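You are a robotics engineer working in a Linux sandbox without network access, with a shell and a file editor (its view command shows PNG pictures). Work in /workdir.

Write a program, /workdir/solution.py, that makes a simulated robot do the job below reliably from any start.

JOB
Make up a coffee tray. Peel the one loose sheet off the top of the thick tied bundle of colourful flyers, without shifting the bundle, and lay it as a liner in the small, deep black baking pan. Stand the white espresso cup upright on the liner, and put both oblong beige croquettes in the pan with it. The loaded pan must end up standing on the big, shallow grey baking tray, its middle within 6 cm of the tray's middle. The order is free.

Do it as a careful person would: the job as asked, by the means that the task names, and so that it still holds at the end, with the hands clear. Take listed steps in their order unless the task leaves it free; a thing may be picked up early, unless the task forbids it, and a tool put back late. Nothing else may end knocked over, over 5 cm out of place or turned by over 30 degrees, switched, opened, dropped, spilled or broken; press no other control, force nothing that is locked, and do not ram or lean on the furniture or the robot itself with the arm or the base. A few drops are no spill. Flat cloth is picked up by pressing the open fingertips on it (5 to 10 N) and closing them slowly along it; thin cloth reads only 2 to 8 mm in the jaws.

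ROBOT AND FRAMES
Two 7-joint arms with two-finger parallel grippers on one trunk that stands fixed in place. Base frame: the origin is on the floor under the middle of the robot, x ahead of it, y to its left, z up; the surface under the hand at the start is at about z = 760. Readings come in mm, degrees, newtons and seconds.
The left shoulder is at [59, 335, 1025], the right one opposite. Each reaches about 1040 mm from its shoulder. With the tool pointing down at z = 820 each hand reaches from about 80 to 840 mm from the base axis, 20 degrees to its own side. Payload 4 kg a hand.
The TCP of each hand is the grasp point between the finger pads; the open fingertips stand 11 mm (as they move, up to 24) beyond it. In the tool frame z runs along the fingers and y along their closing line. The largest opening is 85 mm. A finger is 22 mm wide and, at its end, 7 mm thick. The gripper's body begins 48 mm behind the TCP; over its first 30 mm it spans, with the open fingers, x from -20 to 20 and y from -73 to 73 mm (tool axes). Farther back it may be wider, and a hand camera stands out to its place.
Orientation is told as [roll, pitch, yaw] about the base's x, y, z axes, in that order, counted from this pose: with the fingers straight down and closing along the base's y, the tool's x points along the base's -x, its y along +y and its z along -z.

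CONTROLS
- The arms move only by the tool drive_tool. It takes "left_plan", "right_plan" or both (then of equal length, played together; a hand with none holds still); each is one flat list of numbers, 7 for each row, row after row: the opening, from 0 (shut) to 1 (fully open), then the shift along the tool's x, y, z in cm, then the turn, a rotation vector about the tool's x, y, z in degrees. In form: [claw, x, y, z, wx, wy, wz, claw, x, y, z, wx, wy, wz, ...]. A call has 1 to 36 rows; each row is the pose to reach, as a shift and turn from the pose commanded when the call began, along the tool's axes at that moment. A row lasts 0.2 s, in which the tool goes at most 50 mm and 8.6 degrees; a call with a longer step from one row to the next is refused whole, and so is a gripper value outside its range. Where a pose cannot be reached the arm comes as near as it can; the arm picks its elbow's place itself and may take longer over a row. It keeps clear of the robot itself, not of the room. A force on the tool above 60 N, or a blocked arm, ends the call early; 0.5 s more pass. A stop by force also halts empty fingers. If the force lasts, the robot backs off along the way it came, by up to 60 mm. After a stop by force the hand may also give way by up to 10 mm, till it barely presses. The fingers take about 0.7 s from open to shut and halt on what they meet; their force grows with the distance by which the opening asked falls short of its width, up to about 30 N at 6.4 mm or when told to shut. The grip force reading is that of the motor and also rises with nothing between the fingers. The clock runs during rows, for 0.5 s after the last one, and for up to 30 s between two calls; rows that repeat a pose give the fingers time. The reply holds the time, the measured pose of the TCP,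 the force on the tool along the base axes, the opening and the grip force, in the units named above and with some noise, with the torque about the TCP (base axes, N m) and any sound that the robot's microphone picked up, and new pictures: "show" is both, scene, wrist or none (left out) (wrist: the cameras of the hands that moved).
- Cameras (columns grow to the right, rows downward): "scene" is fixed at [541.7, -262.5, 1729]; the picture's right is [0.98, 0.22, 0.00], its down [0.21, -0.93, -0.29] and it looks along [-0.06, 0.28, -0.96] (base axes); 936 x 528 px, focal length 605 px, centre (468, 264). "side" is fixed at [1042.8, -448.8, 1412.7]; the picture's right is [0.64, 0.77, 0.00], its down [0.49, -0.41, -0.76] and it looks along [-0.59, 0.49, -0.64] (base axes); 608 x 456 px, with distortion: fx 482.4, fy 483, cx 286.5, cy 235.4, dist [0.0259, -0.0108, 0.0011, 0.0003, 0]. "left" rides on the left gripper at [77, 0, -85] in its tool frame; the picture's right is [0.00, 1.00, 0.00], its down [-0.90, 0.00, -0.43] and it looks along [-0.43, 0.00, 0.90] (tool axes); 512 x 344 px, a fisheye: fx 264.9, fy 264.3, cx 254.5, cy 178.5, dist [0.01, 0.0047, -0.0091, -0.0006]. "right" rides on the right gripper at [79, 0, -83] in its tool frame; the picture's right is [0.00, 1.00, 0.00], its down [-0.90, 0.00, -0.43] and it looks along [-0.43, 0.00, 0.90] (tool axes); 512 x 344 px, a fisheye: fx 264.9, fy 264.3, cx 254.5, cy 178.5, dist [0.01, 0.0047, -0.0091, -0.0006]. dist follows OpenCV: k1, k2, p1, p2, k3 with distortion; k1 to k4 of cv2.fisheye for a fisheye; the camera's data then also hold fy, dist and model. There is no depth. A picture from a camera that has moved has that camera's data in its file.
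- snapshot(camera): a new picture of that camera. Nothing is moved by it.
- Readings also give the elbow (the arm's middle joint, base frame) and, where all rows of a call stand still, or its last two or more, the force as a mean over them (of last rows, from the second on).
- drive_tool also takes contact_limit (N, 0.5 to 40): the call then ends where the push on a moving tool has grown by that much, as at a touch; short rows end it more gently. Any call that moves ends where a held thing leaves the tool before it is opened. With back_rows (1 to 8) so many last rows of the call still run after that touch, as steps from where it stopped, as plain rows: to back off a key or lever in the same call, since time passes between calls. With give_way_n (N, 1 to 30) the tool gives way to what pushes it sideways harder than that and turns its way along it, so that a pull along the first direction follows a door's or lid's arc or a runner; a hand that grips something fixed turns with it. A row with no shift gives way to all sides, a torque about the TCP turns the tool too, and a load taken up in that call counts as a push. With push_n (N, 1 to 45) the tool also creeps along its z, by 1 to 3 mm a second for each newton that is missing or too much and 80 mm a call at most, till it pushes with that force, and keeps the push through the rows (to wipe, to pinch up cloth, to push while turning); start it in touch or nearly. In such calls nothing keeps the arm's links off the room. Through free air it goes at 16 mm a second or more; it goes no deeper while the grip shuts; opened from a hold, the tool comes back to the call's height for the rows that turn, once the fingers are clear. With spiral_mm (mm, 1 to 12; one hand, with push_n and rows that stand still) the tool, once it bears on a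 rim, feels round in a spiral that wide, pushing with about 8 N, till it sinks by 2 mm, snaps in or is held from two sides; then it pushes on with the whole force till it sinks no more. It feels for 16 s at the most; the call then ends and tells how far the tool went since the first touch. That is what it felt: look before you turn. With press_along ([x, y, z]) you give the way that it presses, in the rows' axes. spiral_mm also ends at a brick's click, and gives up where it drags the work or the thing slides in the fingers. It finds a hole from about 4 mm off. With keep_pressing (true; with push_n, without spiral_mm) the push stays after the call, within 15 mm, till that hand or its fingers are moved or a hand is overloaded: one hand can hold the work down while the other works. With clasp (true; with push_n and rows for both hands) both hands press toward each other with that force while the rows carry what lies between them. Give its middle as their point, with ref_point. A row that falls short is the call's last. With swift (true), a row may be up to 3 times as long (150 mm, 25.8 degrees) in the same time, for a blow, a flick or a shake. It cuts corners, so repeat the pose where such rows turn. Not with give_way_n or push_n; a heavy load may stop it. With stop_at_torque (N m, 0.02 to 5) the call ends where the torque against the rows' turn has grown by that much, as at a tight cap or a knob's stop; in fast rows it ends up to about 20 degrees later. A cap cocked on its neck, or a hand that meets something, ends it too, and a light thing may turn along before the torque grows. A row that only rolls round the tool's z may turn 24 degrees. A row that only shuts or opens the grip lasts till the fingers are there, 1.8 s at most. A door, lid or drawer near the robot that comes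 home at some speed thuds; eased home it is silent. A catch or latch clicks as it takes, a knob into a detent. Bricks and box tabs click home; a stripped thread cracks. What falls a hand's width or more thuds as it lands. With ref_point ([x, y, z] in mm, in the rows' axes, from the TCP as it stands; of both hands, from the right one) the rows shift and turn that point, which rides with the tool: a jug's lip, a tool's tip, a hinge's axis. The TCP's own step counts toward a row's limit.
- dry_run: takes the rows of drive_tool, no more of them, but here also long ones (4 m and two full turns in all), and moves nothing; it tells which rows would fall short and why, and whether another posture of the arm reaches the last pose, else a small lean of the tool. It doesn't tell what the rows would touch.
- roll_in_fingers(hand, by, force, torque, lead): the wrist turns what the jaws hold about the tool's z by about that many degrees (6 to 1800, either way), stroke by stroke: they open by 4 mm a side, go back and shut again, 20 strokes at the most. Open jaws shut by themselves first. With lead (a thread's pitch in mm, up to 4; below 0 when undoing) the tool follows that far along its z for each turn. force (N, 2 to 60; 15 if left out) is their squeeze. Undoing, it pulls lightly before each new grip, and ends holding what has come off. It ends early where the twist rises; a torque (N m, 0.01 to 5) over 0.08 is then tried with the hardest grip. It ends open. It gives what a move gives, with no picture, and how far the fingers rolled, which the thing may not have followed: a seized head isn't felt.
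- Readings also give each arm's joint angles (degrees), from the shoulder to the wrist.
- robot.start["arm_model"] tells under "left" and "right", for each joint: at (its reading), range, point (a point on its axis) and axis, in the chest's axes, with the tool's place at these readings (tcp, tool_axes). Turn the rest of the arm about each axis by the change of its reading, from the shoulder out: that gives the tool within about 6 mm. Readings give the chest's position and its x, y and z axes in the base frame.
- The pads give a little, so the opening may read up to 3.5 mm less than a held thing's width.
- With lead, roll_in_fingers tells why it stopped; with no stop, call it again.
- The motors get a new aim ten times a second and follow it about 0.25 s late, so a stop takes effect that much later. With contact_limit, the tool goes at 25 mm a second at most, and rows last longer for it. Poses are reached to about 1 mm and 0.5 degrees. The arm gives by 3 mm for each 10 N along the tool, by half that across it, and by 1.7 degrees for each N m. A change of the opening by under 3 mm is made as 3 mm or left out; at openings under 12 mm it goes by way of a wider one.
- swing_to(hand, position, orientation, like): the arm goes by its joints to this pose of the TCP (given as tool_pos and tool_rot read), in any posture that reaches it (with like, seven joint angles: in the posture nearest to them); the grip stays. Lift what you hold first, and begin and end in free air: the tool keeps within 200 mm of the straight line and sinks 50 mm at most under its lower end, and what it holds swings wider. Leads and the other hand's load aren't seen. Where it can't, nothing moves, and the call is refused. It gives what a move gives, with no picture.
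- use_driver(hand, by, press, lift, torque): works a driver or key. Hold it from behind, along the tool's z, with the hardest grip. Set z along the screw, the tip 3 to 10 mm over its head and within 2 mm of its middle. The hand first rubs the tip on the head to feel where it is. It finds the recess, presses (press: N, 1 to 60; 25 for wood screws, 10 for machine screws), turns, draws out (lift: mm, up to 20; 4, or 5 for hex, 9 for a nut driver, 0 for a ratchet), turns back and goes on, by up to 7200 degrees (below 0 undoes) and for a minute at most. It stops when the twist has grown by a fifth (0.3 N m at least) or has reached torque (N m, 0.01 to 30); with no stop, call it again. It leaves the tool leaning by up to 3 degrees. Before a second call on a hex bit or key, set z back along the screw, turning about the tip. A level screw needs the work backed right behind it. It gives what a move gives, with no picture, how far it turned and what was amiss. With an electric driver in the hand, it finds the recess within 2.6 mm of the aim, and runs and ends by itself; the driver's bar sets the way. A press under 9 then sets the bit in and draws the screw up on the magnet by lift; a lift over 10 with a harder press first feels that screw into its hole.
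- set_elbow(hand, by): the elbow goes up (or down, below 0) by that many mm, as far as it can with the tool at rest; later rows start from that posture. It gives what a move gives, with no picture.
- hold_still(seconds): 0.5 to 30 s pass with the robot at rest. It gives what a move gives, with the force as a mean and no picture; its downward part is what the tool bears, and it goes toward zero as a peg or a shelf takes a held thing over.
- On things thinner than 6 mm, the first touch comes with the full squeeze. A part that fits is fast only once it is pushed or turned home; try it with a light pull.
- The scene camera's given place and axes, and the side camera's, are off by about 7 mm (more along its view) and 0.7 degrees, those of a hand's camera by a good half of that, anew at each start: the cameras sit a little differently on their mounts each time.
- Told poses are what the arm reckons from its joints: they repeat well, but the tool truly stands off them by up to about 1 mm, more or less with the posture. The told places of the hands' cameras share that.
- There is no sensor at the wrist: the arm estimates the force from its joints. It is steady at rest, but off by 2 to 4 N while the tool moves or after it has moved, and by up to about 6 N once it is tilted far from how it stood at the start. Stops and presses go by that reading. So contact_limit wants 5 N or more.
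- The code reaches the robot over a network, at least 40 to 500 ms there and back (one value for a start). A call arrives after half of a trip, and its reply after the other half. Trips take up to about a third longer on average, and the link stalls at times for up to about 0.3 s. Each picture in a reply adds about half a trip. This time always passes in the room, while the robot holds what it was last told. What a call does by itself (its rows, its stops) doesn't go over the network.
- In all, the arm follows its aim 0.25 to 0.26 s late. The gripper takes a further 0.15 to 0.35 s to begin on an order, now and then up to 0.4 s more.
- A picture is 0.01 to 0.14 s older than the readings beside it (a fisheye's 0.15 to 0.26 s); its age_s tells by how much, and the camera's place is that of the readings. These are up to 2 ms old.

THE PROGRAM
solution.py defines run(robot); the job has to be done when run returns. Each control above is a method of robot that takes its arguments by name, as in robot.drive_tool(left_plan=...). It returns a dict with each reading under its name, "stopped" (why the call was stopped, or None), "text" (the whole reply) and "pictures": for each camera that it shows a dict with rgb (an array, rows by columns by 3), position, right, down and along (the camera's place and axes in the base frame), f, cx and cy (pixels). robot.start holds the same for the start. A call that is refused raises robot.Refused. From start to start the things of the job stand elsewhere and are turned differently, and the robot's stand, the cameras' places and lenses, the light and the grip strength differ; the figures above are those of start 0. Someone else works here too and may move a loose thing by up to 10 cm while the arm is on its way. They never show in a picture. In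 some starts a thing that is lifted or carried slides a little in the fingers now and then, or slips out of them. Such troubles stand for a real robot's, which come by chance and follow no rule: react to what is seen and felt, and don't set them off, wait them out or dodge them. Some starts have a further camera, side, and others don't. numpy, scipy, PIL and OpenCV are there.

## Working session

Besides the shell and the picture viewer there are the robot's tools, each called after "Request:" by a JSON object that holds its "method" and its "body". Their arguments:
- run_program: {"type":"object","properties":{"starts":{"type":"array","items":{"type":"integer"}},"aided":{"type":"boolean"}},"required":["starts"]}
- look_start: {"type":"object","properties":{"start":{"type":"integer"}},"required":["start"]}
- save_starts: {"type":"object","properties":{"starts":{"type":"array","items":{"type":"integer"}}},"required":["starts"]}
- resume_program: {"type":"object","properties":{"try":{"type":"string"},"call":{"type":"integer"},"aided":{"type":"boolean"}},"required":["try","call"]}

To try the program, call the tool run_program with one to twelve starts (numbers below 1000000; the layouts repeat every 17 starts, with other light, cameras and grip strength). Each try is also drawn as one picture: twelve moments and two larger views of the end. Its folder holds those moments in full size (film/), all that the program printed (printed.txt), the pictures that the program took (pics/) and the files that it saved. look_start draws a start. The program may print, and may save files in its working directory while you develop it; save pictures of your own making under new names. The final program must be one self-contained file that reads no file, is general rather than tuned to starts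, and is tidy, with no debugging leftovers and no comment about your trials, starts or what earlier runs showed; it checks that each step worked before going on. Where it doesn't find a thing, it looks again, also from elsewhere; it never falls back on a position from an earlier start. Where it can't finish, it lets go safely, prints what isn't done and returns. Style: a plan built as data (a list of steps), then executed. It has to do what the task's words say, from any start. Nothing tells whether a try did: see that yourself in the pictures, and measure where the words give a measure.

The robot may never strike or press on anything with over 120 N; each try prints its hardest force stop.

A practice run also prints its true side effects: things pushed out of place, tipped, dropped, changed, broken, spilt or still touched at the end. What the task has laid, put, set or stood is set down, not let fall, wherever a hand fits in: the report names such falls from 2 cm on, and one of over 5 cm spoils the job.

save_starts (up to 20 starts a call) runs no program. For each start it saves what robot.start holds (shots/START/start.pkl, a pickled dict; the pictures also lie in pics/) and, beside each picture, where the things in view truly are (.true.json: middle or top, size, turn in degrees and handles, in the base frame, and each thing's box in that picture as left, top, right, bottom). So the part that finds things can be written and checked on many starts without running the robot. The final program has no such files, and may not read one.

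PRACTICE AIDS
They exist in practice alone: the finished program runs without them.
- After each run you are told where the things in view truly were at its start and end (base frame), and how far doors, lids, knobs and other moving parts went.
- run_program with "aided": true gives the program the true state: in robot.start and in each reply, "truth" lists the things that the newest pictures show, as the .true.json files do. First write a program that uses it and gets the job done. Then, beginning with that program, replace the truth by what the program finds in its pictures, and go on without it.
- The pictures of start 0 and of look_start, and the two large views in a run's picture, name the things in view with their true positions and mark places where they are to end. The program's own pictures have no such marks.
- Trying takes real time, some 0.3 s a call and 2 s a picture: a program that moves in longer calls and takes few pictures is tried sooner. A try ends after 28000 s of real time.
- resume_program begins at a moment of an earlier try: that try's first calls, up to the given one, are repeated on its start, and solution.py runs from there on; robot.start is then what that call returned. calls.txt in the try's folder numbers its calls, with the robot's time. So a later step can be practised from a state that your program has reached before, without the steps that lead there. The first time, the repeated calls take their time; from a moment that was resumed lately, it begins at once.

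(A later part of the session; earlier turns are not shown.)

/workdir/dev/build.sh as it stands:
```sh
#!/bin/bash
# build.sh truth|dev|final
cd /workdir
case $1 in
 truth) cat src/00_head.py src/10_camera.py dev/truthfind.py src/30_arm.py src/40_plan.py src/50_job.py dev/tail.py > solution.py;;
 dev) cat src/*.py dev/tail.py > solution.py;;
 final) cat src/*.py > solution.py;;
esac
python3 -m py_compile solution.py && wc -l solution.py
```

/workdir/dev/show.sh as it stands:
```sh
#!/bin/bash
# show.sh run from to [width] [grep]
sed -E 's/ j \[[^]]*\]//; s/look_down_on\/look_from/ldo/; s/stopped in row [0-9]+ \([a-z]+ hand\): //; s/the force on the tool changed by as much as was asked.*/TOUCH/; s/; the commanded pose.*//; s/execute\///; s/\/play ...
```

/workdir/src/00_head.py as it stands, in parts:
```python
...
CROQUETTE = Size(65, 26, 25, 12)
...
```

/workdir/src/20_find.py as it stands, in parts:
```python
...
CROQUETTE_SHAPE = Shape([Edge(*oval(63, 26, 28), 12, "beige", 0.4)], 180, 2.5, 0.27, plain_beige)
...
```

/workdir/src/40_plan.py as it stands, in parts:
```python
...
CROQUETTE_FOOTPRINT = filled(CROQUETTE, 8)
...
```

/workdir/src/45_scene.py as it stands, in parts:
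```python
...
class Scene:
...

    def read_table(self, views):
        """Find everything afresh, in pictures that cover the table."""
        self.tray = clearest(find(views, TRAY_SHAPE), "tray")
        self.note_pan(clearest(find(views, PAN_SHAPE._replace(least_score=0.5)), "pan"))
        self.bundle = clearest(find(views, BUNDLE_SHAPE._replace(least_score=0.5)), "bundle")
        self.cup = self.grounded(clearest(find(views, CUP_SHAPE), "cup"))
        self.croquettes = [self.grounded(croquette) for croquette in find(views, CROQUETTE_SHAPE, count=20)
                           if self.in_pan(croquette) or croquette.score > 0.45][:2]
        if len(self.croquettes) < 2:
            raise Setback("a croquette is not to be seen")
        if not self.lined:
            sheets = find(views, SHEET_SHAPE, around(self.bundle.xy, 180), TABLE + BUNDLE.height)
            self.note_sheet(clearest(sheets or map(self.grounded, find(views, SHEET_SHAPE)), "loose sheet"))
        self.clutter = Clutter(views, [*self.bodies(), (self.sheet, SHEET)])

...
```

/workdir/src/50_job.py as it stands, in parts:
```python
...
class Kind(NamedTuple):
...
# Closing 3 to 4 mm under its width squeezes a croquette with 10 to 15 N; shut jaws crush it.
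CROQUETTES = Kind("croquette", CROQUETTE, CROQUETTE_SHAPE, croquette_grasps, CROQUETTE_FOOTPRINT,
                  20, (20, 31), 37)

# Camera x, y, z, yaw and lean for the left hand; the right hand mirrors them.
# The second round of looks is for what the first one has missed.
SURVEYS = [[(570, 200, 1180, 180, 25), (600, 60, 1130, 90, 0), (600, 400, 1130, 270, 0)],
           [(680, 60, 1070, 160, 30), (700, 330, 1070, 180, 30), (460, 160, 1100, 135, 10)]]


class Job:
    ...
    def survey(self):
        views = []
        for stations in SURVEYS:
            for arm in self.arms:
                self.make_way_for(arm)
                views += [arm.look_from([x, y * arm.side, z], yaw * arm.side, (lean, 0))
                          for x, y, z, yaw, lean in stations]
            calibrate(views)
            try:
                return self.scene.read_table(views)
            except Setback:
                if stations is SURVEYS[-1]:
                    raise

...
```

```bash
cd /workdir; for r in 024_start35 024_start1076 024_start1010; do echo == $r; dev/show.sh $r 0 400 160 "find|follow|PRINT|cpu"; done
```

```text
== 024_start35
    find tray [736,50 y-0 s0.83]
    find pan [445,180 y95 s0.80]
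    find bundle [474,-218 y-1 s0.65]
    find cup [479,-32 y172 s0.90]
    find croquette [659,-224 y109 s0.51] [740,-151 y10 s0.41] [908,-249 y88 s0.37]
    find tray [737,49 y-0 s0.84]
    find pan [444,181 y95 s0.85]
    find bundle [474,-219 y-1 s0.66]
    find cup [479,-32 y171 s0.92]
    find croquette [660,-225 y110 s0.55] [740,-151 y9 s0.48] [963,414 y27 s0.32]
    find sheet [451,-220 y96 s0.43]
    follow pan [444,181 y-85 s0.85] -> [444,181 y-85 s0.87]
    follow pan [444,181 y-85 s0.87] -> [444,181 y-85 s0.82]
    follow tray [737,49 y-0 s0.84] -> [738,49 y-0 s0.98]
    follow pan [717,49 y-0 s0.00] -> [716,48 y0 s0.95]
    find croquette
    follow sheet [451,-220 y96 s0.43] -> [450,-220 y96 s0.59]
    follow bundle [474,-219 y-1 s0.66] -> [475,-220 y-1 s0.52]
    follow sheet [454,-258 y96 s0.59] -> [453,-258 y96 s0.57]
    follow bundle [475,-220 y-1 s0.52] -> [475,-220 y-1 s0.73]
    follow pan [716,48 y0 s0.95] -> [716,51 y0 s0.94]
    follow tray [738,49 y-0 s0.98] -> [738,49 y-0 s0.98]
    follow pan [716,51 y0 s0.94] -> [716,49 y0 s0.79]
    follow sheet [716,49 y0 s0.00] -> [714,51 y0 s0.57]
    find croquette
    follow cup [479,-32 y171 s0.92] -> [478,-33 y171 s0.95]
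    follow cup [478,-33 y171 s0.95] -> [479,-33 y172 s0.94]
    follow tray [738,49 y-0 s0.98] -> [738,49 y-0 s0.98]
    follow pan [716,49 y0 s0.79] -> [716,48 y0 s0.79]
    follow cup [756,48 y165 s0.00] -> [755,50 y165 s0.95]
    find croquette
    follow croquette [660,-225 y110 s0.55] -> [663,-225 y118 s0.90]
    follow croquette [663,-225 y118 s0.90] -> [664,-226 y118 s0.92]
    follow tray [738,49 y-0 s0.98] -> [738,49 y-0 s0.98]
    follow pan [716,48 y0 s0.79] -> [716,49 y0 s0.79]
    follow cup [755,51 y165 s0.95] -> [755,50 y168 s0.96]
    find croquette [675,15 y75 s0.79]
    follow croquette [740,-151 y9 s0.48] -> [742,-151 y2 s0.88]
    follow croquette [742,-151 y2 s0.88] -> [739,-152 y5 s0.83]
    follow tray [738,49 y-0 s0.98] -> [737,49 y-0 s0.98]
    follow pan [716,49 y0 s0.79] -> [716,49 y0 s0.78]
    follow cup [756,50 y168 s0.96] -> [755,50 y168 s0.97]
    find croquette [669,89 y15 s0.80] [675,15 y76 s0.75]
cpu 38.385385787
== 024_start1076
    find tray [786,49 y-0 s0.80]
    find pan [498,321 y79 s0.83]
    find bundle [523,-219 y-1 s0.64]
    find cup [499,-32 y161 s0.88]
    find croquette [889,-262 y33 s0.43] [804,-135 y134 s0.38]
    find tray [786,49 y-0 s0.85] [767,49 y-0 s0.56]
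    find pan [498,321 y79 s0.85]
    find bundle [523,-219 y-1 s0.63]
    find cup [499,-32 y161 s0.90]
    find croquette [890,-262 y35 s0.50] [804,-134 y132 s0.49]
    find sheet [499,-220 y96 s0.49] [466,-223 y96 s0.32] [521,-218 y96 s0.32]
    follow pan [498,321 y79 s0.85] -> [498,320 y79 s0.82]
    follow pan [498,320 y79 s0.82] -> [500,320 y79 s0.74]
    follow tray [786,49 y-0 s0.85] -> [787,50 y0 s0.98]
    follow pan [766,49 y-0 s0.00] -> [767,49 y-0 s0.93]
    find croquette
    follow sheet [499,-220 y96 s0.49] -> [499,-220 y96 s0.63]
    follow bundle [523,-219 y-1 s0.63] -> [524,-220 y-1 s0.49]
    follow sheet [503,-258 y96 s0.63] -> [503,-258 y96 s0.63]
    follow bundle [524,-220 y-1 s0.49] -> [525,-221 y-1 s0.71]
    follow pan [767,49 y-0 s0.93] -> [767,50 y-0 s0.93]
    follow tray [787,50 y0 s0.98] -> [787,49 y-0 s0.98]
    follow pan [767,50 y-0 s0.93] -> [764,49 y-0 s0.79]
    follow sheet [764,49 y-0 s0.00] -> [762,49 y-0 s0.71]
    find croquette
    follow cup [499,-32 y161 s0.90] -> [499,-32 y162 s0.91]
    follow cup [499,-32 y162 s0.91] -> [498,-32 y162 s0.94]
    follow tray [787,49 y-0 s0.98] -> [787,50 y0 s0.98]
    follow pan [764,49 y-0 s0.79] -> [765,49 y-0 s0.75]
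    follow cup [805,49 y165 s0.00] -> [804,48 y165 s0.95]
    find croquette
    follow croquette [890,-262 y35 s0.50] -> [892,-259 y38 s0.94]
    follow croquette [892,-259 y38 s0.94] -> [893,-260 y38 s0.95]
    follow tray [787,50 y0 s0.98] -> [786,49 y-0 s0.98]
    follow pan [765,49 y-0 s0.75] -> [764,49 y-0 s0.79]
    follow cup [804,48 y165 s0.95] -> [804,48 y165 s0.96]
    find croquette [723,26 y13 s0.85]
    follow croquette [804,-134 y132 s0.49] -> [805,-135 y134 s0.78]
    follow croquette [805,-135 y134 s0.78] -> [805,-135 y132 s0.94]
    follow tray [786,49 y-0 s0.98] -> [787,49 y-0 s0.98]
    follow pan [764,49 y-0 s0.79] -> [765,49 y-0 s0.80]
    follow cup [805,48 y165 s0.96] -> [804,48 y164 s0.97]
    find croquette [717,90 y-1 s0.84] [723,26 y13 s0.82]
cpu 41.372668101
== 024_start1010
    find tray [736,50 y0 s0.82]
    find pan [562,282 y179 s0.92]
    find bundle [475,-219 y-1 s0.67]
    find cup [430,21 y331 s0.93]
    find croquette [681,-177 y137 s0.74] [745,-150 y80 s0.71] [987,350 y153 s0.31]
    find sheet [451,-219 y96 s0.43] [416,-223 y98 s0.31]
    follow pan [562,282 y-1 s0.92] -> [562,283 y-1 s0.88]
    follow pan [562,283 y-1 s0.88] -> [562,284 y-1 s0.85]
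    follow tray [736,50 y0 s0.82] -> [736,50 y0 s0.98]
    follow pan [716,50 y0 s0.00] -> [716,50 y0 s0.95]
    find croquette
    follow sheet [451,-219 y96 s0.43] -> [451,-220 y96 s0.54]
    follow bundle [475,-219 y-1 s0.67] -> [476,-219 y-1 s0.52]
    follow sheet [455,-257 y96 s0.54] -> [455,-257 y96 s0.57]
    follow bundle [476,-219 y-1 s0.52] -> [477,-220 y-1 s0.71]
    follow pan [716,50 y0 s0.95] -> [719,49 y1 s0.92]
    follow tray [736,50 y0 s0.98] -> [739,50 y0 s0.98]
    follow pan [719,49 y1 s0.92] -> [718,50 y0 s0.78]
    follow sheet [718,50 y0 s0.00] -> [715,52 y0 s0.63]
    find croquette
    follow cup [430,21 y331 s0.93] -> [429,21 y331 s0.92]
    follow cup [429,21 y331 s0.92] -> [433,-40 y324 s0.95]
    follow cup [429,21 y331 s0.92] -> [433,-39 y324 s0.96]
    follow cup [433,-39 y324 s0.96] -> [433,-40 y324 s0.87]
    follow cup [433,-40 y324 s0.87] -> [433,-40 y324 s0.94]
    follow tray [739,50 y0 s0.98] -> [737,50 y0 s0.98]
    follow pan [718,50 y0 s0.78] -> [716,49 y0 s0.79]
    follow cup [756,49 y300 s0.00] -> [757,50 y299 s0.96]
    find croquette
    follow croquette [681,-177 y137 s0.74] -> [681,-177 y138 s0.91]
    follow croquette [681,-177 y138 s0.91] -> [682,-177 y138 s0.78]
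    follow tray [737,50 y0 s0.98] -> [738,50 y0 s0.98]
    follow pan [716,49 y0 s0.79] -> [718,50 y1 s0.80]
    follow cup [759,51 y299 s0.96] -> [759,50 y300 s0.95]
    find croquette [676,20 y151 s0.72]
    follow croquette [745,-150 y80 s0.71] -> [746,-151 y81 s0.88]
    follow croquette [746,-151 y81 s0.88] -> [747,-151 y81 s0.82]
    follow tray [738,50 y0 s0.98] -> [739,50 y0 s0.98]
    follow pan [718,50 y1 s0.80] -> [718,50 y1 s0.82]
    follow cup [759,50 y300 s0.95] -> [759,50 y300 s0.95]
    find croquette [688,81 y34 s0.76] [676,20 y151 s0.74]
cpu 26.188282663
```

View /workdir/runs/024_start1010/film.png

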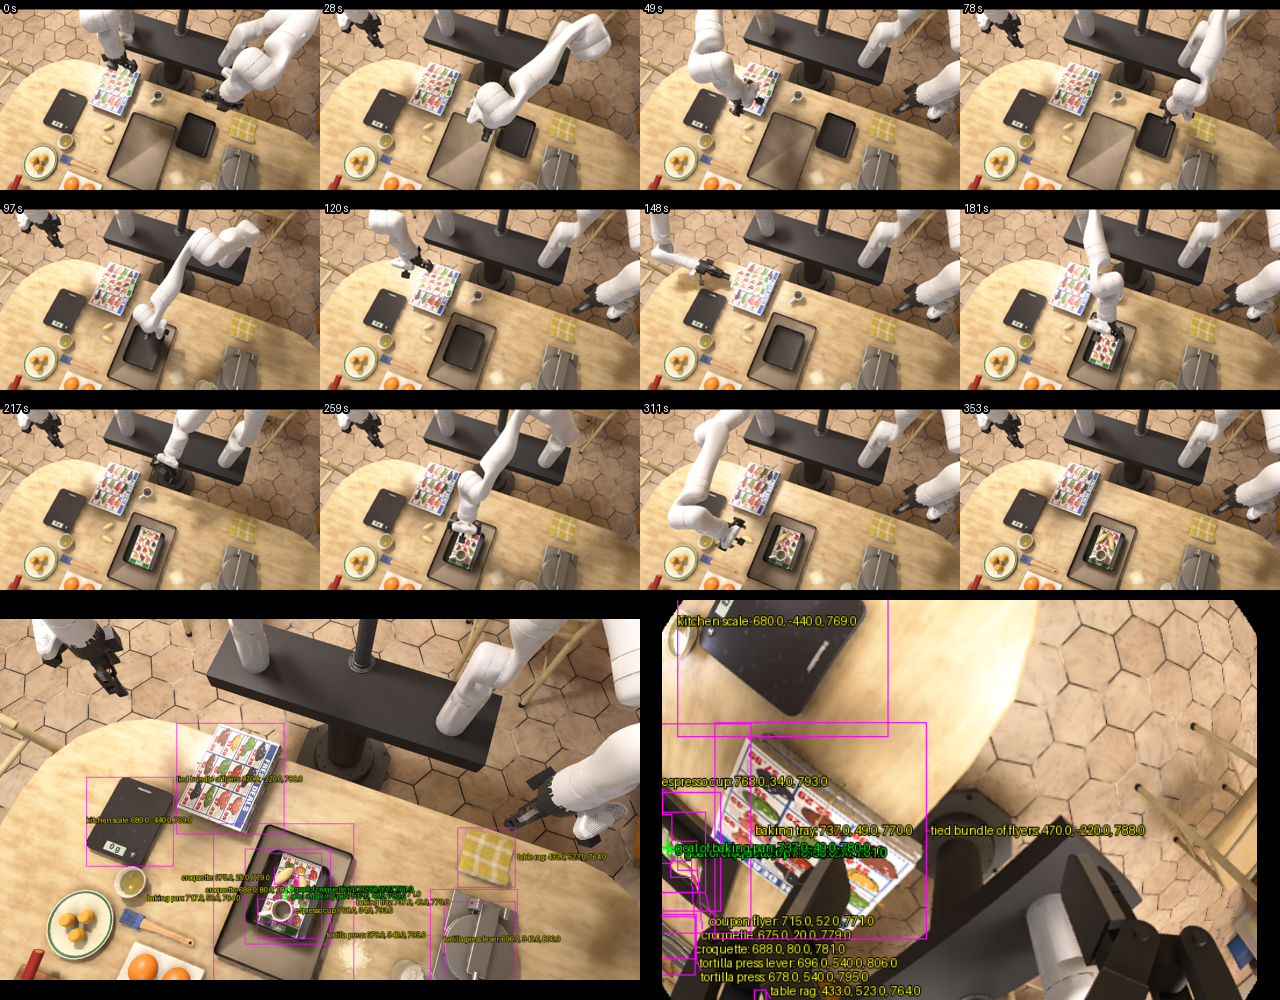

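```bash
cd /workdir; python3 - <<'E'
import re
p='src/45_scene.py'; s=open(p).read()
s=s.replace('''    def read_table(self, views):
        """Find everything afresh, in pictures that cover the table."""''','''    def read_table(self, views, croquette_score):
        """Find everything afresh, in pictures that cover the table."""''')
s=s.replace("croquette.score > 0.45][:2]","croquette.score > croquette_score][:2]")
open(p,'w').write(s)
p='src/50_job.py'; s=open(p).read()
s=s.replace('''CROQUETTES = Kind("croquette", CROQUETTE, CROQUETTE_SHAPE, croquette_grasps, CROQUETTE_FOOTPRINT,
                  20, (20, 31), 37)''','''CROQUETTES = Kind("croquette", CROQUETTE, CROQUETTE_SHAPE._replace(least_score=0.45), croquette_grasps,
                  CROQUETTE_FOOTPRINT, 20, (20, 31), 37)''')
s=s.replace('''# Camera x, y, z, yaw and lean for the left hand; the right hand mirrors them.
# The second round of looks is for what the first one has missed.
SURVEYS = [[(570, 200, 1180, 180, 25), (600, 60, 1130, 90, 0), (600, 400, 1130, 270, 0)],
           [(680, 60, 1070, 160, 30), (700, 330, 1070, 180, 30), (460, 160, 1100, 135, 10)]]
''','''
class Survey(NamedTuple):
    stations: list          # camera x, y, z, yaw and lean for the left hand; the right hand mirrors them
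    croquette_score: float  # a faint one will do in the end, as it is checked from nearby before it is taken


SURVEYS = [Survey([(570, 200, 1180, 180, 25), (600, 60, 1130, 90, 0), (600, 400, 1130, 270, 0)], 0.48),
           Survey([(680, 60, 1070, 160, 30), (700, 330, 1070, 180, 30), (460, 160, 1100, 135, 10)], 0.3)]
''')
s=s.replace('''        views = []
        for stations in SURVEYS:
''','''        """Look over the table, and again from elsewhere if something is missing."""
        views = []
        for survey in SURVEYS:
''')
s=s.replace("for x, y, z, yaw, lean in stations]","for x, y, z, yaw, lean in survey.stations]")
s=s.replace("return self.scene.read_table(views)","return self.scene.read_table(views, survey.croquette_score)")
s=s.replace("if stations is SURVEYS[-1]:","if survey is SURVEYS[-1]:")
open(p,'w').write(s)
E
grep -n "read_table\|SURVEYS" dev/*.py | head; dev/build.sh dev
```

```text
dev/plancheck.py:20:        sc.read_table(vs)
1407 solution.py
```

Request:
{"method": "run_program", "body": {"starts": [40,41,42,43,44,45,46,47,48,49], "aided": true}}

```text
start 40: the program ran to its end; ended at 282 s after 139 calls; force stops 0; side effects: none; picture: runs/025_start40/film.png
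truly, at the start (base frame, mm): coupon flyer middle [500.0, -220.0, 816.0], its own corners [[456.0, -325.0, 816.0], [565.0, -314.0, 816.0], [544.0, -115.0, 816.0], [435.0, -126.0, 816.0]], 100% lying open; baking pan middle [533.0, 311.0, 780.0], turned 0.0 degrees; espresso cup middle [520.0, 120.0, 785.0], turned 138.0 degrees; croquette middle [699.0, -147.0, 771.0], turned 86.0 degrees; croquette middle [790.0, -135.0, 773.0], turned -174.0 degrees; baking tray middle [787.0, 50.0, 770.0], turned 0.0 degrees; tied bundle of flyers middle [520.0, -220.0, 788.0], turned 0.0 degrees; table rag middle [483.0, 523.0, 764.0], its own corners [[420.0, 586.0, 761.0], [419.0, 579.0, 762.0], [423.0, 580.0, 764.0], [431.0, 584.0, 765.0]], 29% lying open; tortilla press lever middle [746.0, 540.0, 806.0], turned to -0.0 degrees (shut 0.0, open 105.0); tortilla press middle [728.0, 540.0, 795.0], turned 90.0 degrees
truly, at the end (base frame, mm): coupon flyer middle [768.0, 52.0, 771.0], its own corners [[673.0, 107.0, 788.0], [674.0, -3.0, 789.0], [867.0, -3.0, 768.0], [867.0, 107.0, 768.0]], 100% lying open; baking pan middle [770.0, 50.0, 784.0], turned -90.0 degrees; espresso cup middle [798.0, 56.0, 793.0], turned 150.0 degrees; croquette middle [732.0, 19.0, 779.0], turned -17.0 degrees; croquette middle [719.0, 81.0, 780.0], turned -151.0 degrees; baking tray middle [787.0, 50.0, 770.0], turned 0.0 degrees; table rag middle [483.0, 523.0, 764.0], its own corners [[420.0, 586.0, 761.0], [419.0, 579.0, 762.0], [423.0, 580.0, 764.0], [431.0, 584.0, 765.0]], 29% lying open; tied bundle of flyers middle [520.0, -220.0, 788.0], turned 0.0 degrees; tortilla press middle [728.0, 540.0, 795.0], turned 90.0 degrees; tortilla press lever middle [746.0, 540.0, 806.0], turned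 to -0.0 degrees (shut 0.0, open 105.0); kitchen scale middle [730.0, -440.0, 769.0], turned 90.0 degrees
truly, parts that move: tortilla press lever turns from 0 (shut) to 105 (open) degrees: -0 at the start, -0 to -0 on the way, -0 at the end; kitchen scale tare button slides from 0 (shut) to 2 (open) mm: -0 at the start, -0 to -0 on the way, -0 at the end; citrus press lever turns from 0 (shut) to 105 (open) degrees: -0 at the start, -0 to -0 on the way, -0 at the end

start 41: the program ran to its end; ended at 304 s after 153 calls; force stops 0; side effects: none; picture: runs/025_start41/film.png
truly, at the start (base frame, mm): coupon flyer middle [450.0, -220.0, 816.0], its own corners [[406.0, -325.0, 816.0], [515.0, -314.0, 816.0], [494.0, -115.0, 816.0], [385.0, -126.0, 816.0]], 100% lying open; baking pan middle [563.0, 282.0, 780.0], turned -91.0 degrees; espresso cup middle [446.0, 12.0, 785.0], turned -28.0 degrees; croquette middle [680.0, -177.0, 771.0], turned 139.0 degrees; croquette middle [746.0, -151.0, 773.0], turned 83.0 degrees; baking tray middle [737.0, 50.0, 770.0], turned 0.0 degrees; tied bundle of flyers middle [470.0, -220.0, 788.0], turned 0.0 degrees; table rag middle [433.0, 523.0, 764.0], its own corners [[370.0, 586.0, 761.0], [369.0, 579.0, 762.0], [373.0, 580.0, 764.0], [381.0, 584.0, 765.0]], 29% lying open; flour canister middle [800.0, 400.0, 815.0], turned 90.0 degrees; tortilla press lever middle [696.0, 540.0, 806.0], turned to -0.0 degrees (shut 0.0, open 105.0); tortilla press middle [678.0, 540.0, 795.0], turned 90.0 degrees
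truly, at the end (base frame, mm): coupon flyer middle [716.0, 51.0, 771.0], its own corners [[622.0, 107.0, 790.0], [622.0, -3.0, 791.0], [816.0, -4.0, 768.0], [816.0, 106.0, 768.0]], 100% lying open; baking pan middle [719.0, 49.0, 784.0], turned -90.0 degrees; espresso cup middle [762.0, 36.0, 793.0], turned -46.0 degrees; croquette middle [678.0, 21.0, 779.0], turned 164.0 degrees; croquette middle [678.0, 80.0, 781.0], turned 34.0 degrees; baking tray middle [737.0, 50.0, 770.0], turned 0.0 degrees; table rag middle [433.0, 523.0, 764.0], its own corners [[370.0, 586.0, 761.0], [369.0, 579.0, 762.0], [373.0, 580.0, 764.0], [381.0, 584.0, 765.0]], 29% lying open; tied bundle of flyers middle [470.0, -220.0, 788.0], turned 0.0 degrees; tortilla press lever middle [696.0, 540.0, 806.0], turned to -0.0 degrees (shut 0.0, open 105.0); tortilla press middle [678.0, 540.0, 795.0], turned 90.0 degrees; kitchen scale middle [680.0, -440.0, 769.0], turned 90.0 degrees
truly, parts that move: tortilla press lever turns from 0 (shut) to 105 (open) degrees: -0 at the start, -0 to -0 on the way, -0 at the end; kitchen scale tare button slides from 0 (shut) to 2 (open) mm: -0 at the start, -0 to -0 on the way, -0 at the end; citrus press lever turns from 0 (shut) to 105 (open) degrees: -0 at the start, -0 to -0 on the way, -0 at the end

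start 42: the program ran to its end; ended at 387 s after 157 calls; force stops 0; side effects: none; picture: runs/025_start42/film.png
truly, at the start (base frame, mm): coupon flyer middle [450.0, -220.0, 816.0], its own corners [[406.0, -325.0, 816.0], [515.0, -314.0, 816.0], [494.0, -115.0, 816.0], [385.0, -126.0, 816.0]], 100% lying open; baking pan middle [431.0, 208.0, 780.0], turned 91.0 degrees; espresso cup middle [494.0, -3.0, 785.0], turned 175.0 degrees; croquette middle [772.0, -228.0, 771.0], turned 66.0 degrees; croquette middle [703.0, -139.0, 773.0], turned -43.0 degrees; baking tray middle [737.0, 49.0, 770.0], turned 0.0 degrees; tied bundle of flyers middle [470.0, -220.0, 788.0], turned 0.0 degrees; table rag middle [433.0, 523.0, 764.0], its own corners [[370.0, 586.0, 761.0], [369.0, 579.0, 762.0], [373.0, 579.0, 764.0], [381.0, 584.0, 765.0]], 29% lying open
truly, at the end (base frame, mm): coupon flyer middle [716.0, 47.0, 771.0], its own corners [[621.0, 102.0, 788.0], [622.0, -8.0, 789.0], [816.0, -7.0, 768.0], [815.0, 103.0, 768.0]], 100% lying open; baking pan middle [719.0, 49.0, 784.0], turned 90.0 degrees; espresso cup middle [739.0, 47.0, 793.0], turned -179.0 degrees; croquette middle [670.0, 78.0, 779.0], turned -2.0 degrees; croquette middle [678.0, 9.0, 781.0], turned -89.0 degrees; baking tray middle [737.0, 49.0, 770.0], turned 0.0 degrees; table rag middle [433.0, 523.0, 764.0], its own corners [[370.0, 586.0, 761.0], [369.0, 579.0, 762.0], [373.0, 579.0, 764.0], [381.0, 584.0, 765.0]], 29% lying open; tied bundle of flyers middle [470.0, -220.0, 788.0], turned 0.0 degrees; tortilla press lever middle [696.0, 540.0, 806.0], turned to -0.0 degrees (shut 0.0, open 105.0); tortilla press middle [678.0, 540.0, 795.0], turned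 90.0 degrees; kitchen scale middle [680.0, -440.0, 769.0], turned 90.0 degrees
truly, parts that move: tortilla press lever turns from 0 (shut) to 105 (open) degrees: -0 at the start, -0 to -0 on the way, -0 at the end; kitchen scale tare button slides from 0 (shut) to 2 (open) mm: -0 at the start, -0 to -0 on the way, -0 at the end; citrus press lever turns from 0 (shut) to 105 (open) degrees: -0 at the start, -0 to -0 on the way, -0 at the end

start 43: the program ran to its end; ended at 369 s after 175 calls; force stops 0; side effects: none; picture: runs/025_start43/film.png
truly, at the start (base frame, mm): coupon flyer middle [450.0, -220.0, 816.0], its own corners [[406.0, -325.0, 816.0], [515.0, -314.0, 816.0], [494.0, -115.0, 816.0], [385.0, -126.0, 816.0]], 100% lying open; baking pan middle [460.0, 240.0, 780.0], turned 0.0 degrees; espresso cup middle [460.0, 70.0, 785.0], turned 88.0 degrees; croquette middle [703.0, -307.0, 771.0], turned -52.0 degrees; croquette middle [764.0, -148.0, 773.0], turned -116.0 degrees; baking tray middle [707.0, 106.0, 770.0], turned 87.0 degrees; tied bundle of flyers middle [470.0, -220.0, 788.0], turned 0.0 degrees; table rag middle [433.0, 523.0, 764.0], its own corners [[370.0, 586.0, 761.0], [369.0, 579.0, 762.0], [373.0, 579.0, 764.0], [381.0, 584.0, 765.0]], 29% lying open; kitchen scale middle [680.0, -440.0, 769.0], turned 90.0 degrees; kitchen scale tare button middle [766.0, -385.0, 779.0], slid to -0.0 (shut 0.0, open 2.0); oil dish middle [830.0, -350.0, 778.0], turned -90.0 degrees; tortilla press lever middle [696.0, 540.0, 806.0], turned to -0.0 degrees (shut 0.0, open 105.0)
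truly, at the end (base frame, mm): coupon flyer middle [698.0, 114.0, 771.0], its own corners [[608.0, 171.0, 795.0], [603.0, 61.0, 788.0], [796.0, 56.0, 768.0], [799.0, 166.0, 768.0]], 100% lying open; baking pan middle [702.0, 106.0, 784.0], turned 87.0 degrees; espresso cup middle [698.0, 104.0, 793.0], turned 159.0 degrees; croquette middle [649.0, 67.0, 779.0], turned 25.0 degrees; croquette middle [673.0, 147.0, 781.0], turned -135.0 degrees; baking tray middle [708.0, 106.0, 770.0], turned 87.0 degrees; table rag middle [433.0, 523.0, 764.0], its own corners [[370.0, 586.0, 761.0], [369.0, 579.0, 762.0], [373.0, 579.0, 764.0], [381.0, 584.0, 765.0]], 29% lying open; tied bundle of flyers middle [470.0, -220.0, 788.0], turned 0.0 degrees; tortilla press lever middle [696.0, 540.0, 806.0], turned to -0.0 degrees (shut 0.0, open 105.0); tortilla press middle [678.0, 540.0, 795.0], turned 90.0 degrees; kitchen scale middle [680.0, -440.0, 769.0], turned 90.0 degrees
truly, parts that move: kitchen scale tare button slides from 0 (shut) to 2 (open) mm: -0 at the start, -0 to -0 on the way, -0 at the end; tortilla press lever turns from 0 (shut) to 105 (open) degrees: -0 at the start, -0 to -0 on the way, -0 at the end; citrus press lever turns from 0 (shut) to 105 (open) degrees: -0 at the start, -0 to -0 on the way, -0 at the end

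start 44: the program ran to its end; ended at 275 s after 136 calls; force stops 0; side effects: none; picture: runs/025_start44/film.png
truly, at the start (base frame, mm): coupon flyer middle [450.0, -270.0, 816.0], its own corners [[406.0, -375.0, 816.0], [515.0, -364.0, 816.0], [494.0, -165.0, 816.0], [385.0, -176.0, 816.0]], 100% lying open; baking pan middle [471.0, 296.0, 780.0], turned 93.0 degrees; espresso cup middle [474.0, -85.0, 785.0], turned -9.0 degrees; croquette middle [663.0, -341.0, 771.0], turned -110.0 degrees; croquette middle [706.0, -201.0, 773.0], turned -112.0 degrees; baking tray middle [737.0, -1.0, 770.0], turned 0.0 degrees; tied bundle of flyers middle [470.0, -270.0, 788.0], turned 0.0 degrees; table rag middle [433.0, 473.0, 764.0], its own corners [[370.0, 536.0, 761.0], [369.0, 529.0, 762.0], [373.0, 529.0, 764.0], [381.0, 534.0, 765.0]], 29% lying open
truly, at the end (base frame, mm): coupon flyer middle [715.0, -2.0, 771.0], its own corners [[621.0, 52.0, 791.0], [620.0, -58.0, 790.0], [814.0, -57.0, 768.0], [814.0, 53.0, 768.0]], 100% lying open; baking pan middle [717.0, -2.0, 784.0], turned 90.0 degrees; espresso cup middle [767.0, 14.0, 793.0], turned 62.0 degrees; croquette middle [675.0, 38.0, 779.0], turned -179.0 degrees; croquette middle [677.0, -33.0, 781.0], turned -120.0 degrees; baking tray middle [737.0, -1.0, 770.0], turned 0.0 degrees; table rag middle [433.0, 473.0, 764.0], its own corners [[370.0, 536.0, 761.0], [369.0, 529.0, 762.0], [373.0, 529.0, 764.0], [381.0, 534.0, 765.0]], 29% lying open; tied bundle of flyers middle [470.0, -270.0, 788.0], turned 0.0 degrees; tortilla press lever middle [696.0, 490.0, 806.0], turned to -0.0 degrees (shut 0.0, open 105.0); tortilla press middle [678.0, 490.0, 795.0],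 turned 90.0 degrees; kitchen scale middle [680.0, -490.0, 769.0], turned 90.0 degrees
truly, parts that move: tortilla press lever turns from 0 (shut) to 105 (open) degrees: -0 at the start, -0 to -0 on the way, -0 at the end; kitchen scale tare button slides from 0 (shut) to 2 (open) mm: -0 at the start, -0 to -0 on the way, -0 at the end; citrus press lever turns from 0 (shut) to 105 (open) degrees: -0 at the start, -0 to -0 on the way, -0 at the end

start 45: the program ran to its end; ended at 323 s after 153 calls; force stops 0; side effects: none; picture: runs/025_start45/film.png
truly, at the start (base frame, mm): coupon flyer middle [450.0, -220.0, 816.0], its own corners [[406.0, -325.0, 816.0], [515.0, -314.0, 816.0], [494.0, -115.0, 816.0], [385.0, -126.0, 816.0]], 100% lying open; baking pan middle [527.0, 325.0, 780.0], turned 79.0 degrees; espresso cup middle [501.0, -34.0, 785.0], turned 91.0 degrees; croquette middle [754.0, -295.0, 771.0], turned 82.0 degrees; croquette middle [681.0, -166.0, 773.0], turned -43.0 degrees; baking tray middle [737.0, 50.0, 770.0], turned 0.0 degrees; tied bundle of flyers middle [470.0, -220.0, 788.0], turned 0.0 degrees; table rag middle [433.0, 523.0, 764.0], its own corners [[370.0, 586.0, 761.0], [369.0, 579.0, 762.0], [373.0, 580.0, 764.0], [381.0, 584.0, 765.0]], 29% lying open; flour canister middle [800.0, 400.0, 815.0], turned 90.0 degrees; tortilla press lever middle [696.0, 540.0, 806.0], turned to -0.0 degrees (shut 0.0, open 105.0)
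truly, at the end (base frame, mm): coupon flyer middle [714.0, 49.0, 771.0], its own corners [[619.0, 104.0, 791.0], [619.0, -6.0, 791.0], [813.0, -6.0, 768.0], [813.0, 104.0, 768.0]], 100% lying open; baking pan middle [716.0, 49.0, 784.0], turned -90.0 degrees; espresso cup middle [756.0, 65.0, 793.0], turned 95.0 degrees; croquette middle [675.0, 79.0, 779.0], turned 165.0 degrees; croquette middle [674.0, 20.0, 781.0], turned -27.0 degrees; baking tray middle [737.0, 50.0, 770.0], turned 0.0 degrees; table rag middle [433.0, 523.0, 764.0], its own corners [[370.0, 586.0, 761.0], [369.0, 579.0, 762.0], [373.0, 580.0, 764.0], [381.0, 584.0, 765.0]], 29% lying open; tied bundle of flyers middle [470.0, -220.0, 788.0], turned 0.0 degrees; tortilla press lever middle [696.0, 540.0, 806.0], turned to -0.0 degrees (shut 0.0, open 105.0); tortilla press middle [678.0, 540.0, 795.0], turned 90.0 degrees; kitchen scale middle [680.0, -440.0, 769.0], turned 90.0 degrees
truly, parts that move: tortilla press lever turns from 0 (shut) to 105 (open) degrees: -0 at the start, -0 to -0 on the way, -0 at the end; kitchen scale tare button slides from 0 (shut) to 2 (open) mm: -0 at the start, -0 to -0 on the way, -0 at the end; citrus press lever turns from 0 (shut) to 105 (open) degrees: -0 at the start, -0 to -0 on the way, -0 at the end

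start 46: the program ran to its end; ended at 291 s after 136 calls; force stops 0; side effects: none; picture: runs/025_start46/film.png
truly, at the start (base frame, mm): coupon flyer middle [400.0, -270.0, 816.0], its own corners [[356.0, -375.0, 816.0], [465.0, -364.0, 816.0], [444.0, -165.0, 816.0], [335.0, -176.0, 816.0]], 100% lying open; baking pan middle [387.0, 155.0, 780.0], turned 90.0 degrees; espresso cup middle [415.0, -24.0, 785.0], turned 106.0 degrees; croquette middle [667.0, -208.0, 771.0], turned -73.0 degrees; croquette middle [689.0, -351.0, 773.0], turned 119.0 degrees; baking tray middle [687.0, -1.0, 770.0], turned 0.0 degrees; tied bundle of flyers middle [420.0, -270.0, 788.0], turned 0.0 degrees; kitchen scale middle [630.0, -490.0, 769.0], turned 90.0 degrees; kitchen scale tare button middle [716.0, -435.0, 779.0], slid to -0.0 (shut 0.0, open 2.0); oil dish middle [780.0, -400.0, 778.0], turned -90.0 degrees; table rag middle [383.0, 473.0, 764.0], its own corners [[320.0, 536.0, 761.0], [319.0, 529.0, 762.0], [323.0, 530.0, 764.0], [331.0, 534.0, 765.0]], 29% lying open; flour canister middle [750.0, 350.0, 815.0], turned 90.0 degrees
truly, at the end (base frame, mm): coupon flyer middle [663.0, -1.0, 772.0], its own corners [[571.0, 57.0, 791.0], [571.0, -53.0, 797.0], [760.0, -59.0, 768.0], [764.0, 50.0, 768.0]], 100% lying open; baking pan middle [668.0, -1.0, 784.0], turned 90.0 degrees; espresso cup middle [696.0, 14.0, 793.0], turned 120.0 degrees; croquette middle [627.0, -31.0, 779.0], turned -108.0 degrees; croquette middle [628.0, 37.0, 781.0], turned -134.0 degrees; baking tray middle [687.0, -1.0, 770.0], turned 0.0 degrees; table rag middle [383.0, 473.0, 764.0], its own corners [[320.0, 536.0, 761.0], [319.0, 529.0, 762.0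], [323.0, 530.0, 764.0], [331.0, 534.0, 765.0]], 29% lying open; tied bundle of flyers middle [420.0, -270.0, 788.0], turned 0.0 degrees; tortilla press lever middle [646.0, 490.0, 806.0], turned to -0.0 degrees (shut 0.0, open 105.0); tortilla press middle [628.0, 490.0, 795.0], turned 90.0 degrees; kitchen scale middle [630.0, -490.0, 769.0], turned 90.0 degrees; kitchen scale tare button middle [716.0, -435.0, 779.0], slid to -0.0 (shut 0.0, open 2.0); corn mill crank middle [649.0, 770.0, 850.0], turned to -0.0 degrees (shut 0.0, open 360.0); flour canister middle [750.0, 350.0, 815.0], turned 90.0 degrees
truly, parts that move: kitchen scale tare button slides from 0 (shut) to 2 (open) mm: -0 at the start, -0 to -0 on the way, -0 at the end; tortilla press lever turns from 0 (shut) to 105 (open) degrees: -0 at the start, -0 to -0 on the way, -0 at the end; corn mill crank turns from 0 (shut) to 360 (open) degrees: -0 at the start, -0 to -0 on the way, -0 at the end; citrus press lever turns from 0 (shut) to 105 (open) degrees: -0 at the start, -0 to -0 on the way, -0 at the end

start 47: the program ran to its end; ended at 572 s after 343 calls; force stops 0; side effects: none; picture: runs/025_start47/film.png
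truly, at the start (base frame, mm): coupon flyer middle [400.0, -220.0, 816.0], its own corners [[356.0, -325.0, 816.0], [465.0, -314.0, 816.0], [444.0, -115.0, 816.0], [335.0, -126.0, 816.0]], 100% lying open; baking pan middle [410.0, 240.0, 780.0], turned 0.0 degrees; espresso cup middle [426.0, 4.0, 785.0], turned 103.0 degrees; croquette middle [627.0, -140.0, 771.0], turned -101.0 degrees; croquette middle [721.0, -241.0, 773.0], turned -94.0 degrees; baking tray middle [687.0, 49.0, 770.0], turned 0.0 degrees; tied bundle of flyers middle [420.0, -220.0, 788.0], turned 0.0 degrees; flour canister middle [750.0, 400.0, 815.0], turned 90.0 degrees; tortilla press lever middle [646.0, 540.0, 806.0], turned to -0.0 degrees (shut 0.0, open 105.0); tortilla press middle [628.0, 540.0, 795.0], turned 90.0 degrees; table rag middle [383.0, 523.0, 764.0], its own corners [[320.0, 586.0, 761.0], [319.0, 579.0, 762.0], [323.0, 580.0, 764.0], [331.0, 584.0, 765.0]], 29% lying open; kitchen scale tare button middle [716.0, -385.0, 779.0], slid to -0.0 (shut 0.0, open 2.0); kitchen scale middle [630.0, -440.0, 769.0], turned 90.0 degrees; oil dish middle [780.0, -350.0, 778.0], turned -90.0 degrees; pastry brush middle [865.0, -240.0, 766.0], turned -90.0 degrees
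truly, at the end (base frame, mm): coupon flyer middle [400.0, -220.0, 816.0], its own corners [[356.0, -325.0, 816.0], [465.0, -314.0, 816.0], [444.0, -115.0, 816.0], [335.0, -126.0, 816.0]], 100% lying open; baking pan middle [608.0, 49.0, 792.0], turned 90.0 degrees; espresso cup middle [426.0, 4.0, 785.0], turned 103.0 degrees; croquette middle [627.0, -140.0, 771.0], turned -101.0 degrees; croquette middle [721.0, -241.0, 773.0], turned -94.0 degrees; baking tray middle [687.0, 49.0, 770.0], turned 0.0 degrees; table rag middle [383.0, 523.0, 764.0], its own corners [[320.0, 586.0, 761.0], [319.0, 579.0, 762.0], [323.0, 580.0, 764.0], [331.0, 584.0, 765.0]], 29% lying open; tortilla press lever middle [646.0, 540.0, 806.0], turned to -0.0 degrees (shut 0.0, open 105.0); tortilla press middle [628.0, 540.0, 795.0], turned 90.0 degrees; tied bundle of flyers middle [420.0, -220.0, 788.0], turned 0.0 degrees; kitchen scale middle [630.0, -440.0, 769.0], turned 90.0 degrees; kitchen scale tare button middle [716.0, -385.0, 779.0], slid to -0.0 (shut 0.0, open 2.0); flour canister middle [750.0, 400.0, 815.0], turned 90.0 degrees
truly, parts that move: tortilla press lever turns from 0 (shut) to 105 (open) degrees: -0 at the start, -0 to -0 on the way, -0 at the end; kitchen scale tare button slides from 0 (shut) to 2 (open) mm: -0 at the start, -0 to -0 on the way, -0 at the end
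put the pan on the tray: the pan does not stay in place
put the pan on the tray: the pan does not stay in place
put the pan on the tray: the pan does not stay in place
put the pan on the tray: the pan does not stay in place
not done: put the pan on the tray
not done: lay the loose sheet in the pan
not done: stand the cup on the liner
not done: put the first croquette in the pan
not done: put the second croquette in the pan

start 48: the program ran to its end; ended at 280 s after 137 calls; force stops 0; side effects: none; picture: runs/025_start48/film.png
truly, at the start (base frame, mm): coupon flyer middle [400.0, -270.0, 816.0], its own corners [[356.0, -375.0, 816.0], [465.0, -364.0, 816.0], [444.0, -165.0, 816.0], [335.0, -176.0, 816.0]], 100% lying open; baking pan middle [452.0, 268.0, 780.0], turned 62.0 degrees; espresso cup middle [372.0, -61.0, 785.0], turned -117.0 degrees; croquette middle [642.0, -345.0, 771.0], turned -23.0 degrees; croquette middle [627.0, -223.0, 773.0], turned -74.0 degrees; baking tray middle [687.0, -1.0, 770.0], turned 0.0 degrees; tied bundle of flyers middle [420.0, -270.0, 788.0], turned 0.0 degrees; table rag middle [383.0, 473.0, 764.0], its own corners [[320.0, 536.0, 761.0], [319.0, 529.0, 762.0], [323.0, 530.0, 764.0], [331.0, 534.0, 765.0]], 29% lying open; flour canister middle [750.0, 350.0, 815.0], turned 90.0 degrees
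truly, at the end (base frame, mm): coupon flyer middle [668.0, 2.0, 771.0], its own corners [[573.0, 56.0, 791.0], [573.0, -54.0, 790.0], [767.0, -53.0, 768.0], [767.0, 57.0, 768.0]], 100% lying open; baking pan middle [670.0, 0.0, 784.0], turned 90.0 degrees; espresso cup middle [701.0, -16.0, 793.0], turned -119.0 degrees; croquette middle [632.0, -42.0, 779.0], turned -45.0 degrees; croquette middle [630.0, 29.0, 781.0], turned -73.0 degrees; baking tray middle [687.0, -1.0, 770.0], turned 0.0 degrees; table rag middle [383.0, 473.0, 764.0], its own corners [[320.0, 536.0, 761.0], [319.0, 529.0, 762.0], [323.0, 530.0, 764.0], [331.0, 534.0, 765.0]], 29% lying open; tied bundle of flyers middle [420.0, -270.0, 788.0], turned 0.0 degrees; tortilla press lever middle [646.0, 490.0, 806.0], turned to -0.0 degrees (shut 0.0, open 105.0); tortilla press middle [628.0, 490.0, 795.0], turned 90.0 degrees; kitchen scale middle [630.0, -490.0, 769.0], turned 90.0 degrees; kitchen scale tare button middle [716.0, -435.0, 779.0], slid to -0.0 (shut 0.0, open 2.0); corn mill crank middle [649.0, 770.0, 850.0], turned to -0.0 degrees (shut 0.0, open 360.0); flour canister middle [750.0, 350.0, 815.0], turned 90.0 degrees
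truly, parts that move: tortilla press lever turns from 0 (shut) to 105 (open) degrees: -0 at the start, -0 to -0 on the way, -0 at the end; corn mill crank turns from 0 (shut) to 360 (open) degrees: -0 at the start, -0 to -0 on the way, -0 at the end; kitchen scale tare button slides from 0 (shut) to 2 (open) mm: -0 at the start, -0 to -0 on the way, -0 at the end; citrus press lever turns from 0 (shut) to 105 (open) degrees: -0 at the start, -0 to -0 on the way, -0 at the end

start 49: the program ran to its end; ended at 283 s after 138 calls; force stops 0; side effects: none; picture: runs/025_start49/film.png
truly, at the start (base frame, mm): coupon flyer middle [400.0, -170.0, 816.0], its own corners [[356.0, -275.0, 816.0], [465.0, -264.0, 816.0], [444.0, -65.0, 816.0], [335.0, -76.0, 816.0]], 100% lying open; baking pan middle [531.0, 364.0, 780.0], turned 17.0 degrees; espresso cup middle [385.0, 80.0, 785.0], turned -114.0 degrees; croquette middle [755.0, -196.0, 771.0], turned 170.0 degrees; croquette middle [644.0, -85.0, 773.0], turned 179.0 degrees; baking tray middle [687.0, 99.0, 770.0], turned 0.0 degrees; tied bundle of flyers middle [420.0, -170.0, 788.0], turned 0.0 degrees; tortilla press lever middle [646.0, 590.0, 806.0], turned to -0.0 degrees (shut 0.0, open 105.0); table rag middle [383.0, 573.0, 764.0], its own corners [[320.0, 636.0, 761.0], [319.0, 629.0, 762.0], [323.0, 630.0, 764.0], [331.0, 634.0, 765.0]], 29% lying open; tortilla press middle [628.0, 590.0, 795.0], turned 90.0 degrees; flour canister middle [750.0, 450.0, 815.0], turned 90.0 degrees; kitchen scale middle [630.0, -390.0, 769.0], turned 90.0 degrees; kitchen scale tare button middle [716.0, -335.0, 779.0], slid to -0.0 (shut 0.0, open 2.0)
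truly, at the end (base frame, mm): coupon flyer middle [664.0, 95.0, 771.0], its own corners [[570.0, 149.0, 792.0], [570.0, 39.0, 789.0], [763.0, 41.0, 768.0], [763.0, 151.0, 768.0]], 98% lying open; baking pan middle [667.0, 98.0, 784.0], turned 90.0 degrees; espresso cup middle [697.0, 80.0, 793.0], turned -120.0 degrees; croquette middle [625.0, 68.0, 779.0], turned 162.0 degrees; croquette middle [627.0, 133.0, 780.0], turned -165.0 degrees; baking tray middle [687.0, 99.0, 770.0], turned 0.0 degrees; table rag middle [383.0, 573.0, 764.0], its own corners [[320.0, 636.0, 761.0], [319.0, 629.0, 762.0], [323.0, 630.0, 764.0], [331.0, 634.0, 765.0]], 29% lying open; tortilla press lever middle [646.0, 590.0, 806.0], turned to -0.0 degrees (shut 0.0, open 105.0); kitchen scale middle [630.0, -390.0, 769.0], turned 90.0 degrees; tortilla press middle [628.0, 590.0, 795.0], turned 90.0 degrees; tied bundle of flyers middle [420.0, -170.0, 788.0], turned 0.0 degrees; flour canister middle [750.0, 450.0, 815.0], turned 90.0 degrees; kitchen scale tare button middle [716.0, -335.0, 779.0], slid to -0.0 (shut 0.0, open 2.0)
truly, parts that move: tortilla press lever turns from 0 (shut) to 105 (open) degrees: -0 at the start, -0 to -0 on the way, -0 at the end; kitchen scale tare button slides from 0 (shut) to 2 (open) mm: -0 at the start, -0 to -0 on the way, -0 at the end; citrus press lever turns from 0 (shut) to 105 (open) degrees: -0 at the start, -0 to -0 on the way, -0 at the end
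```

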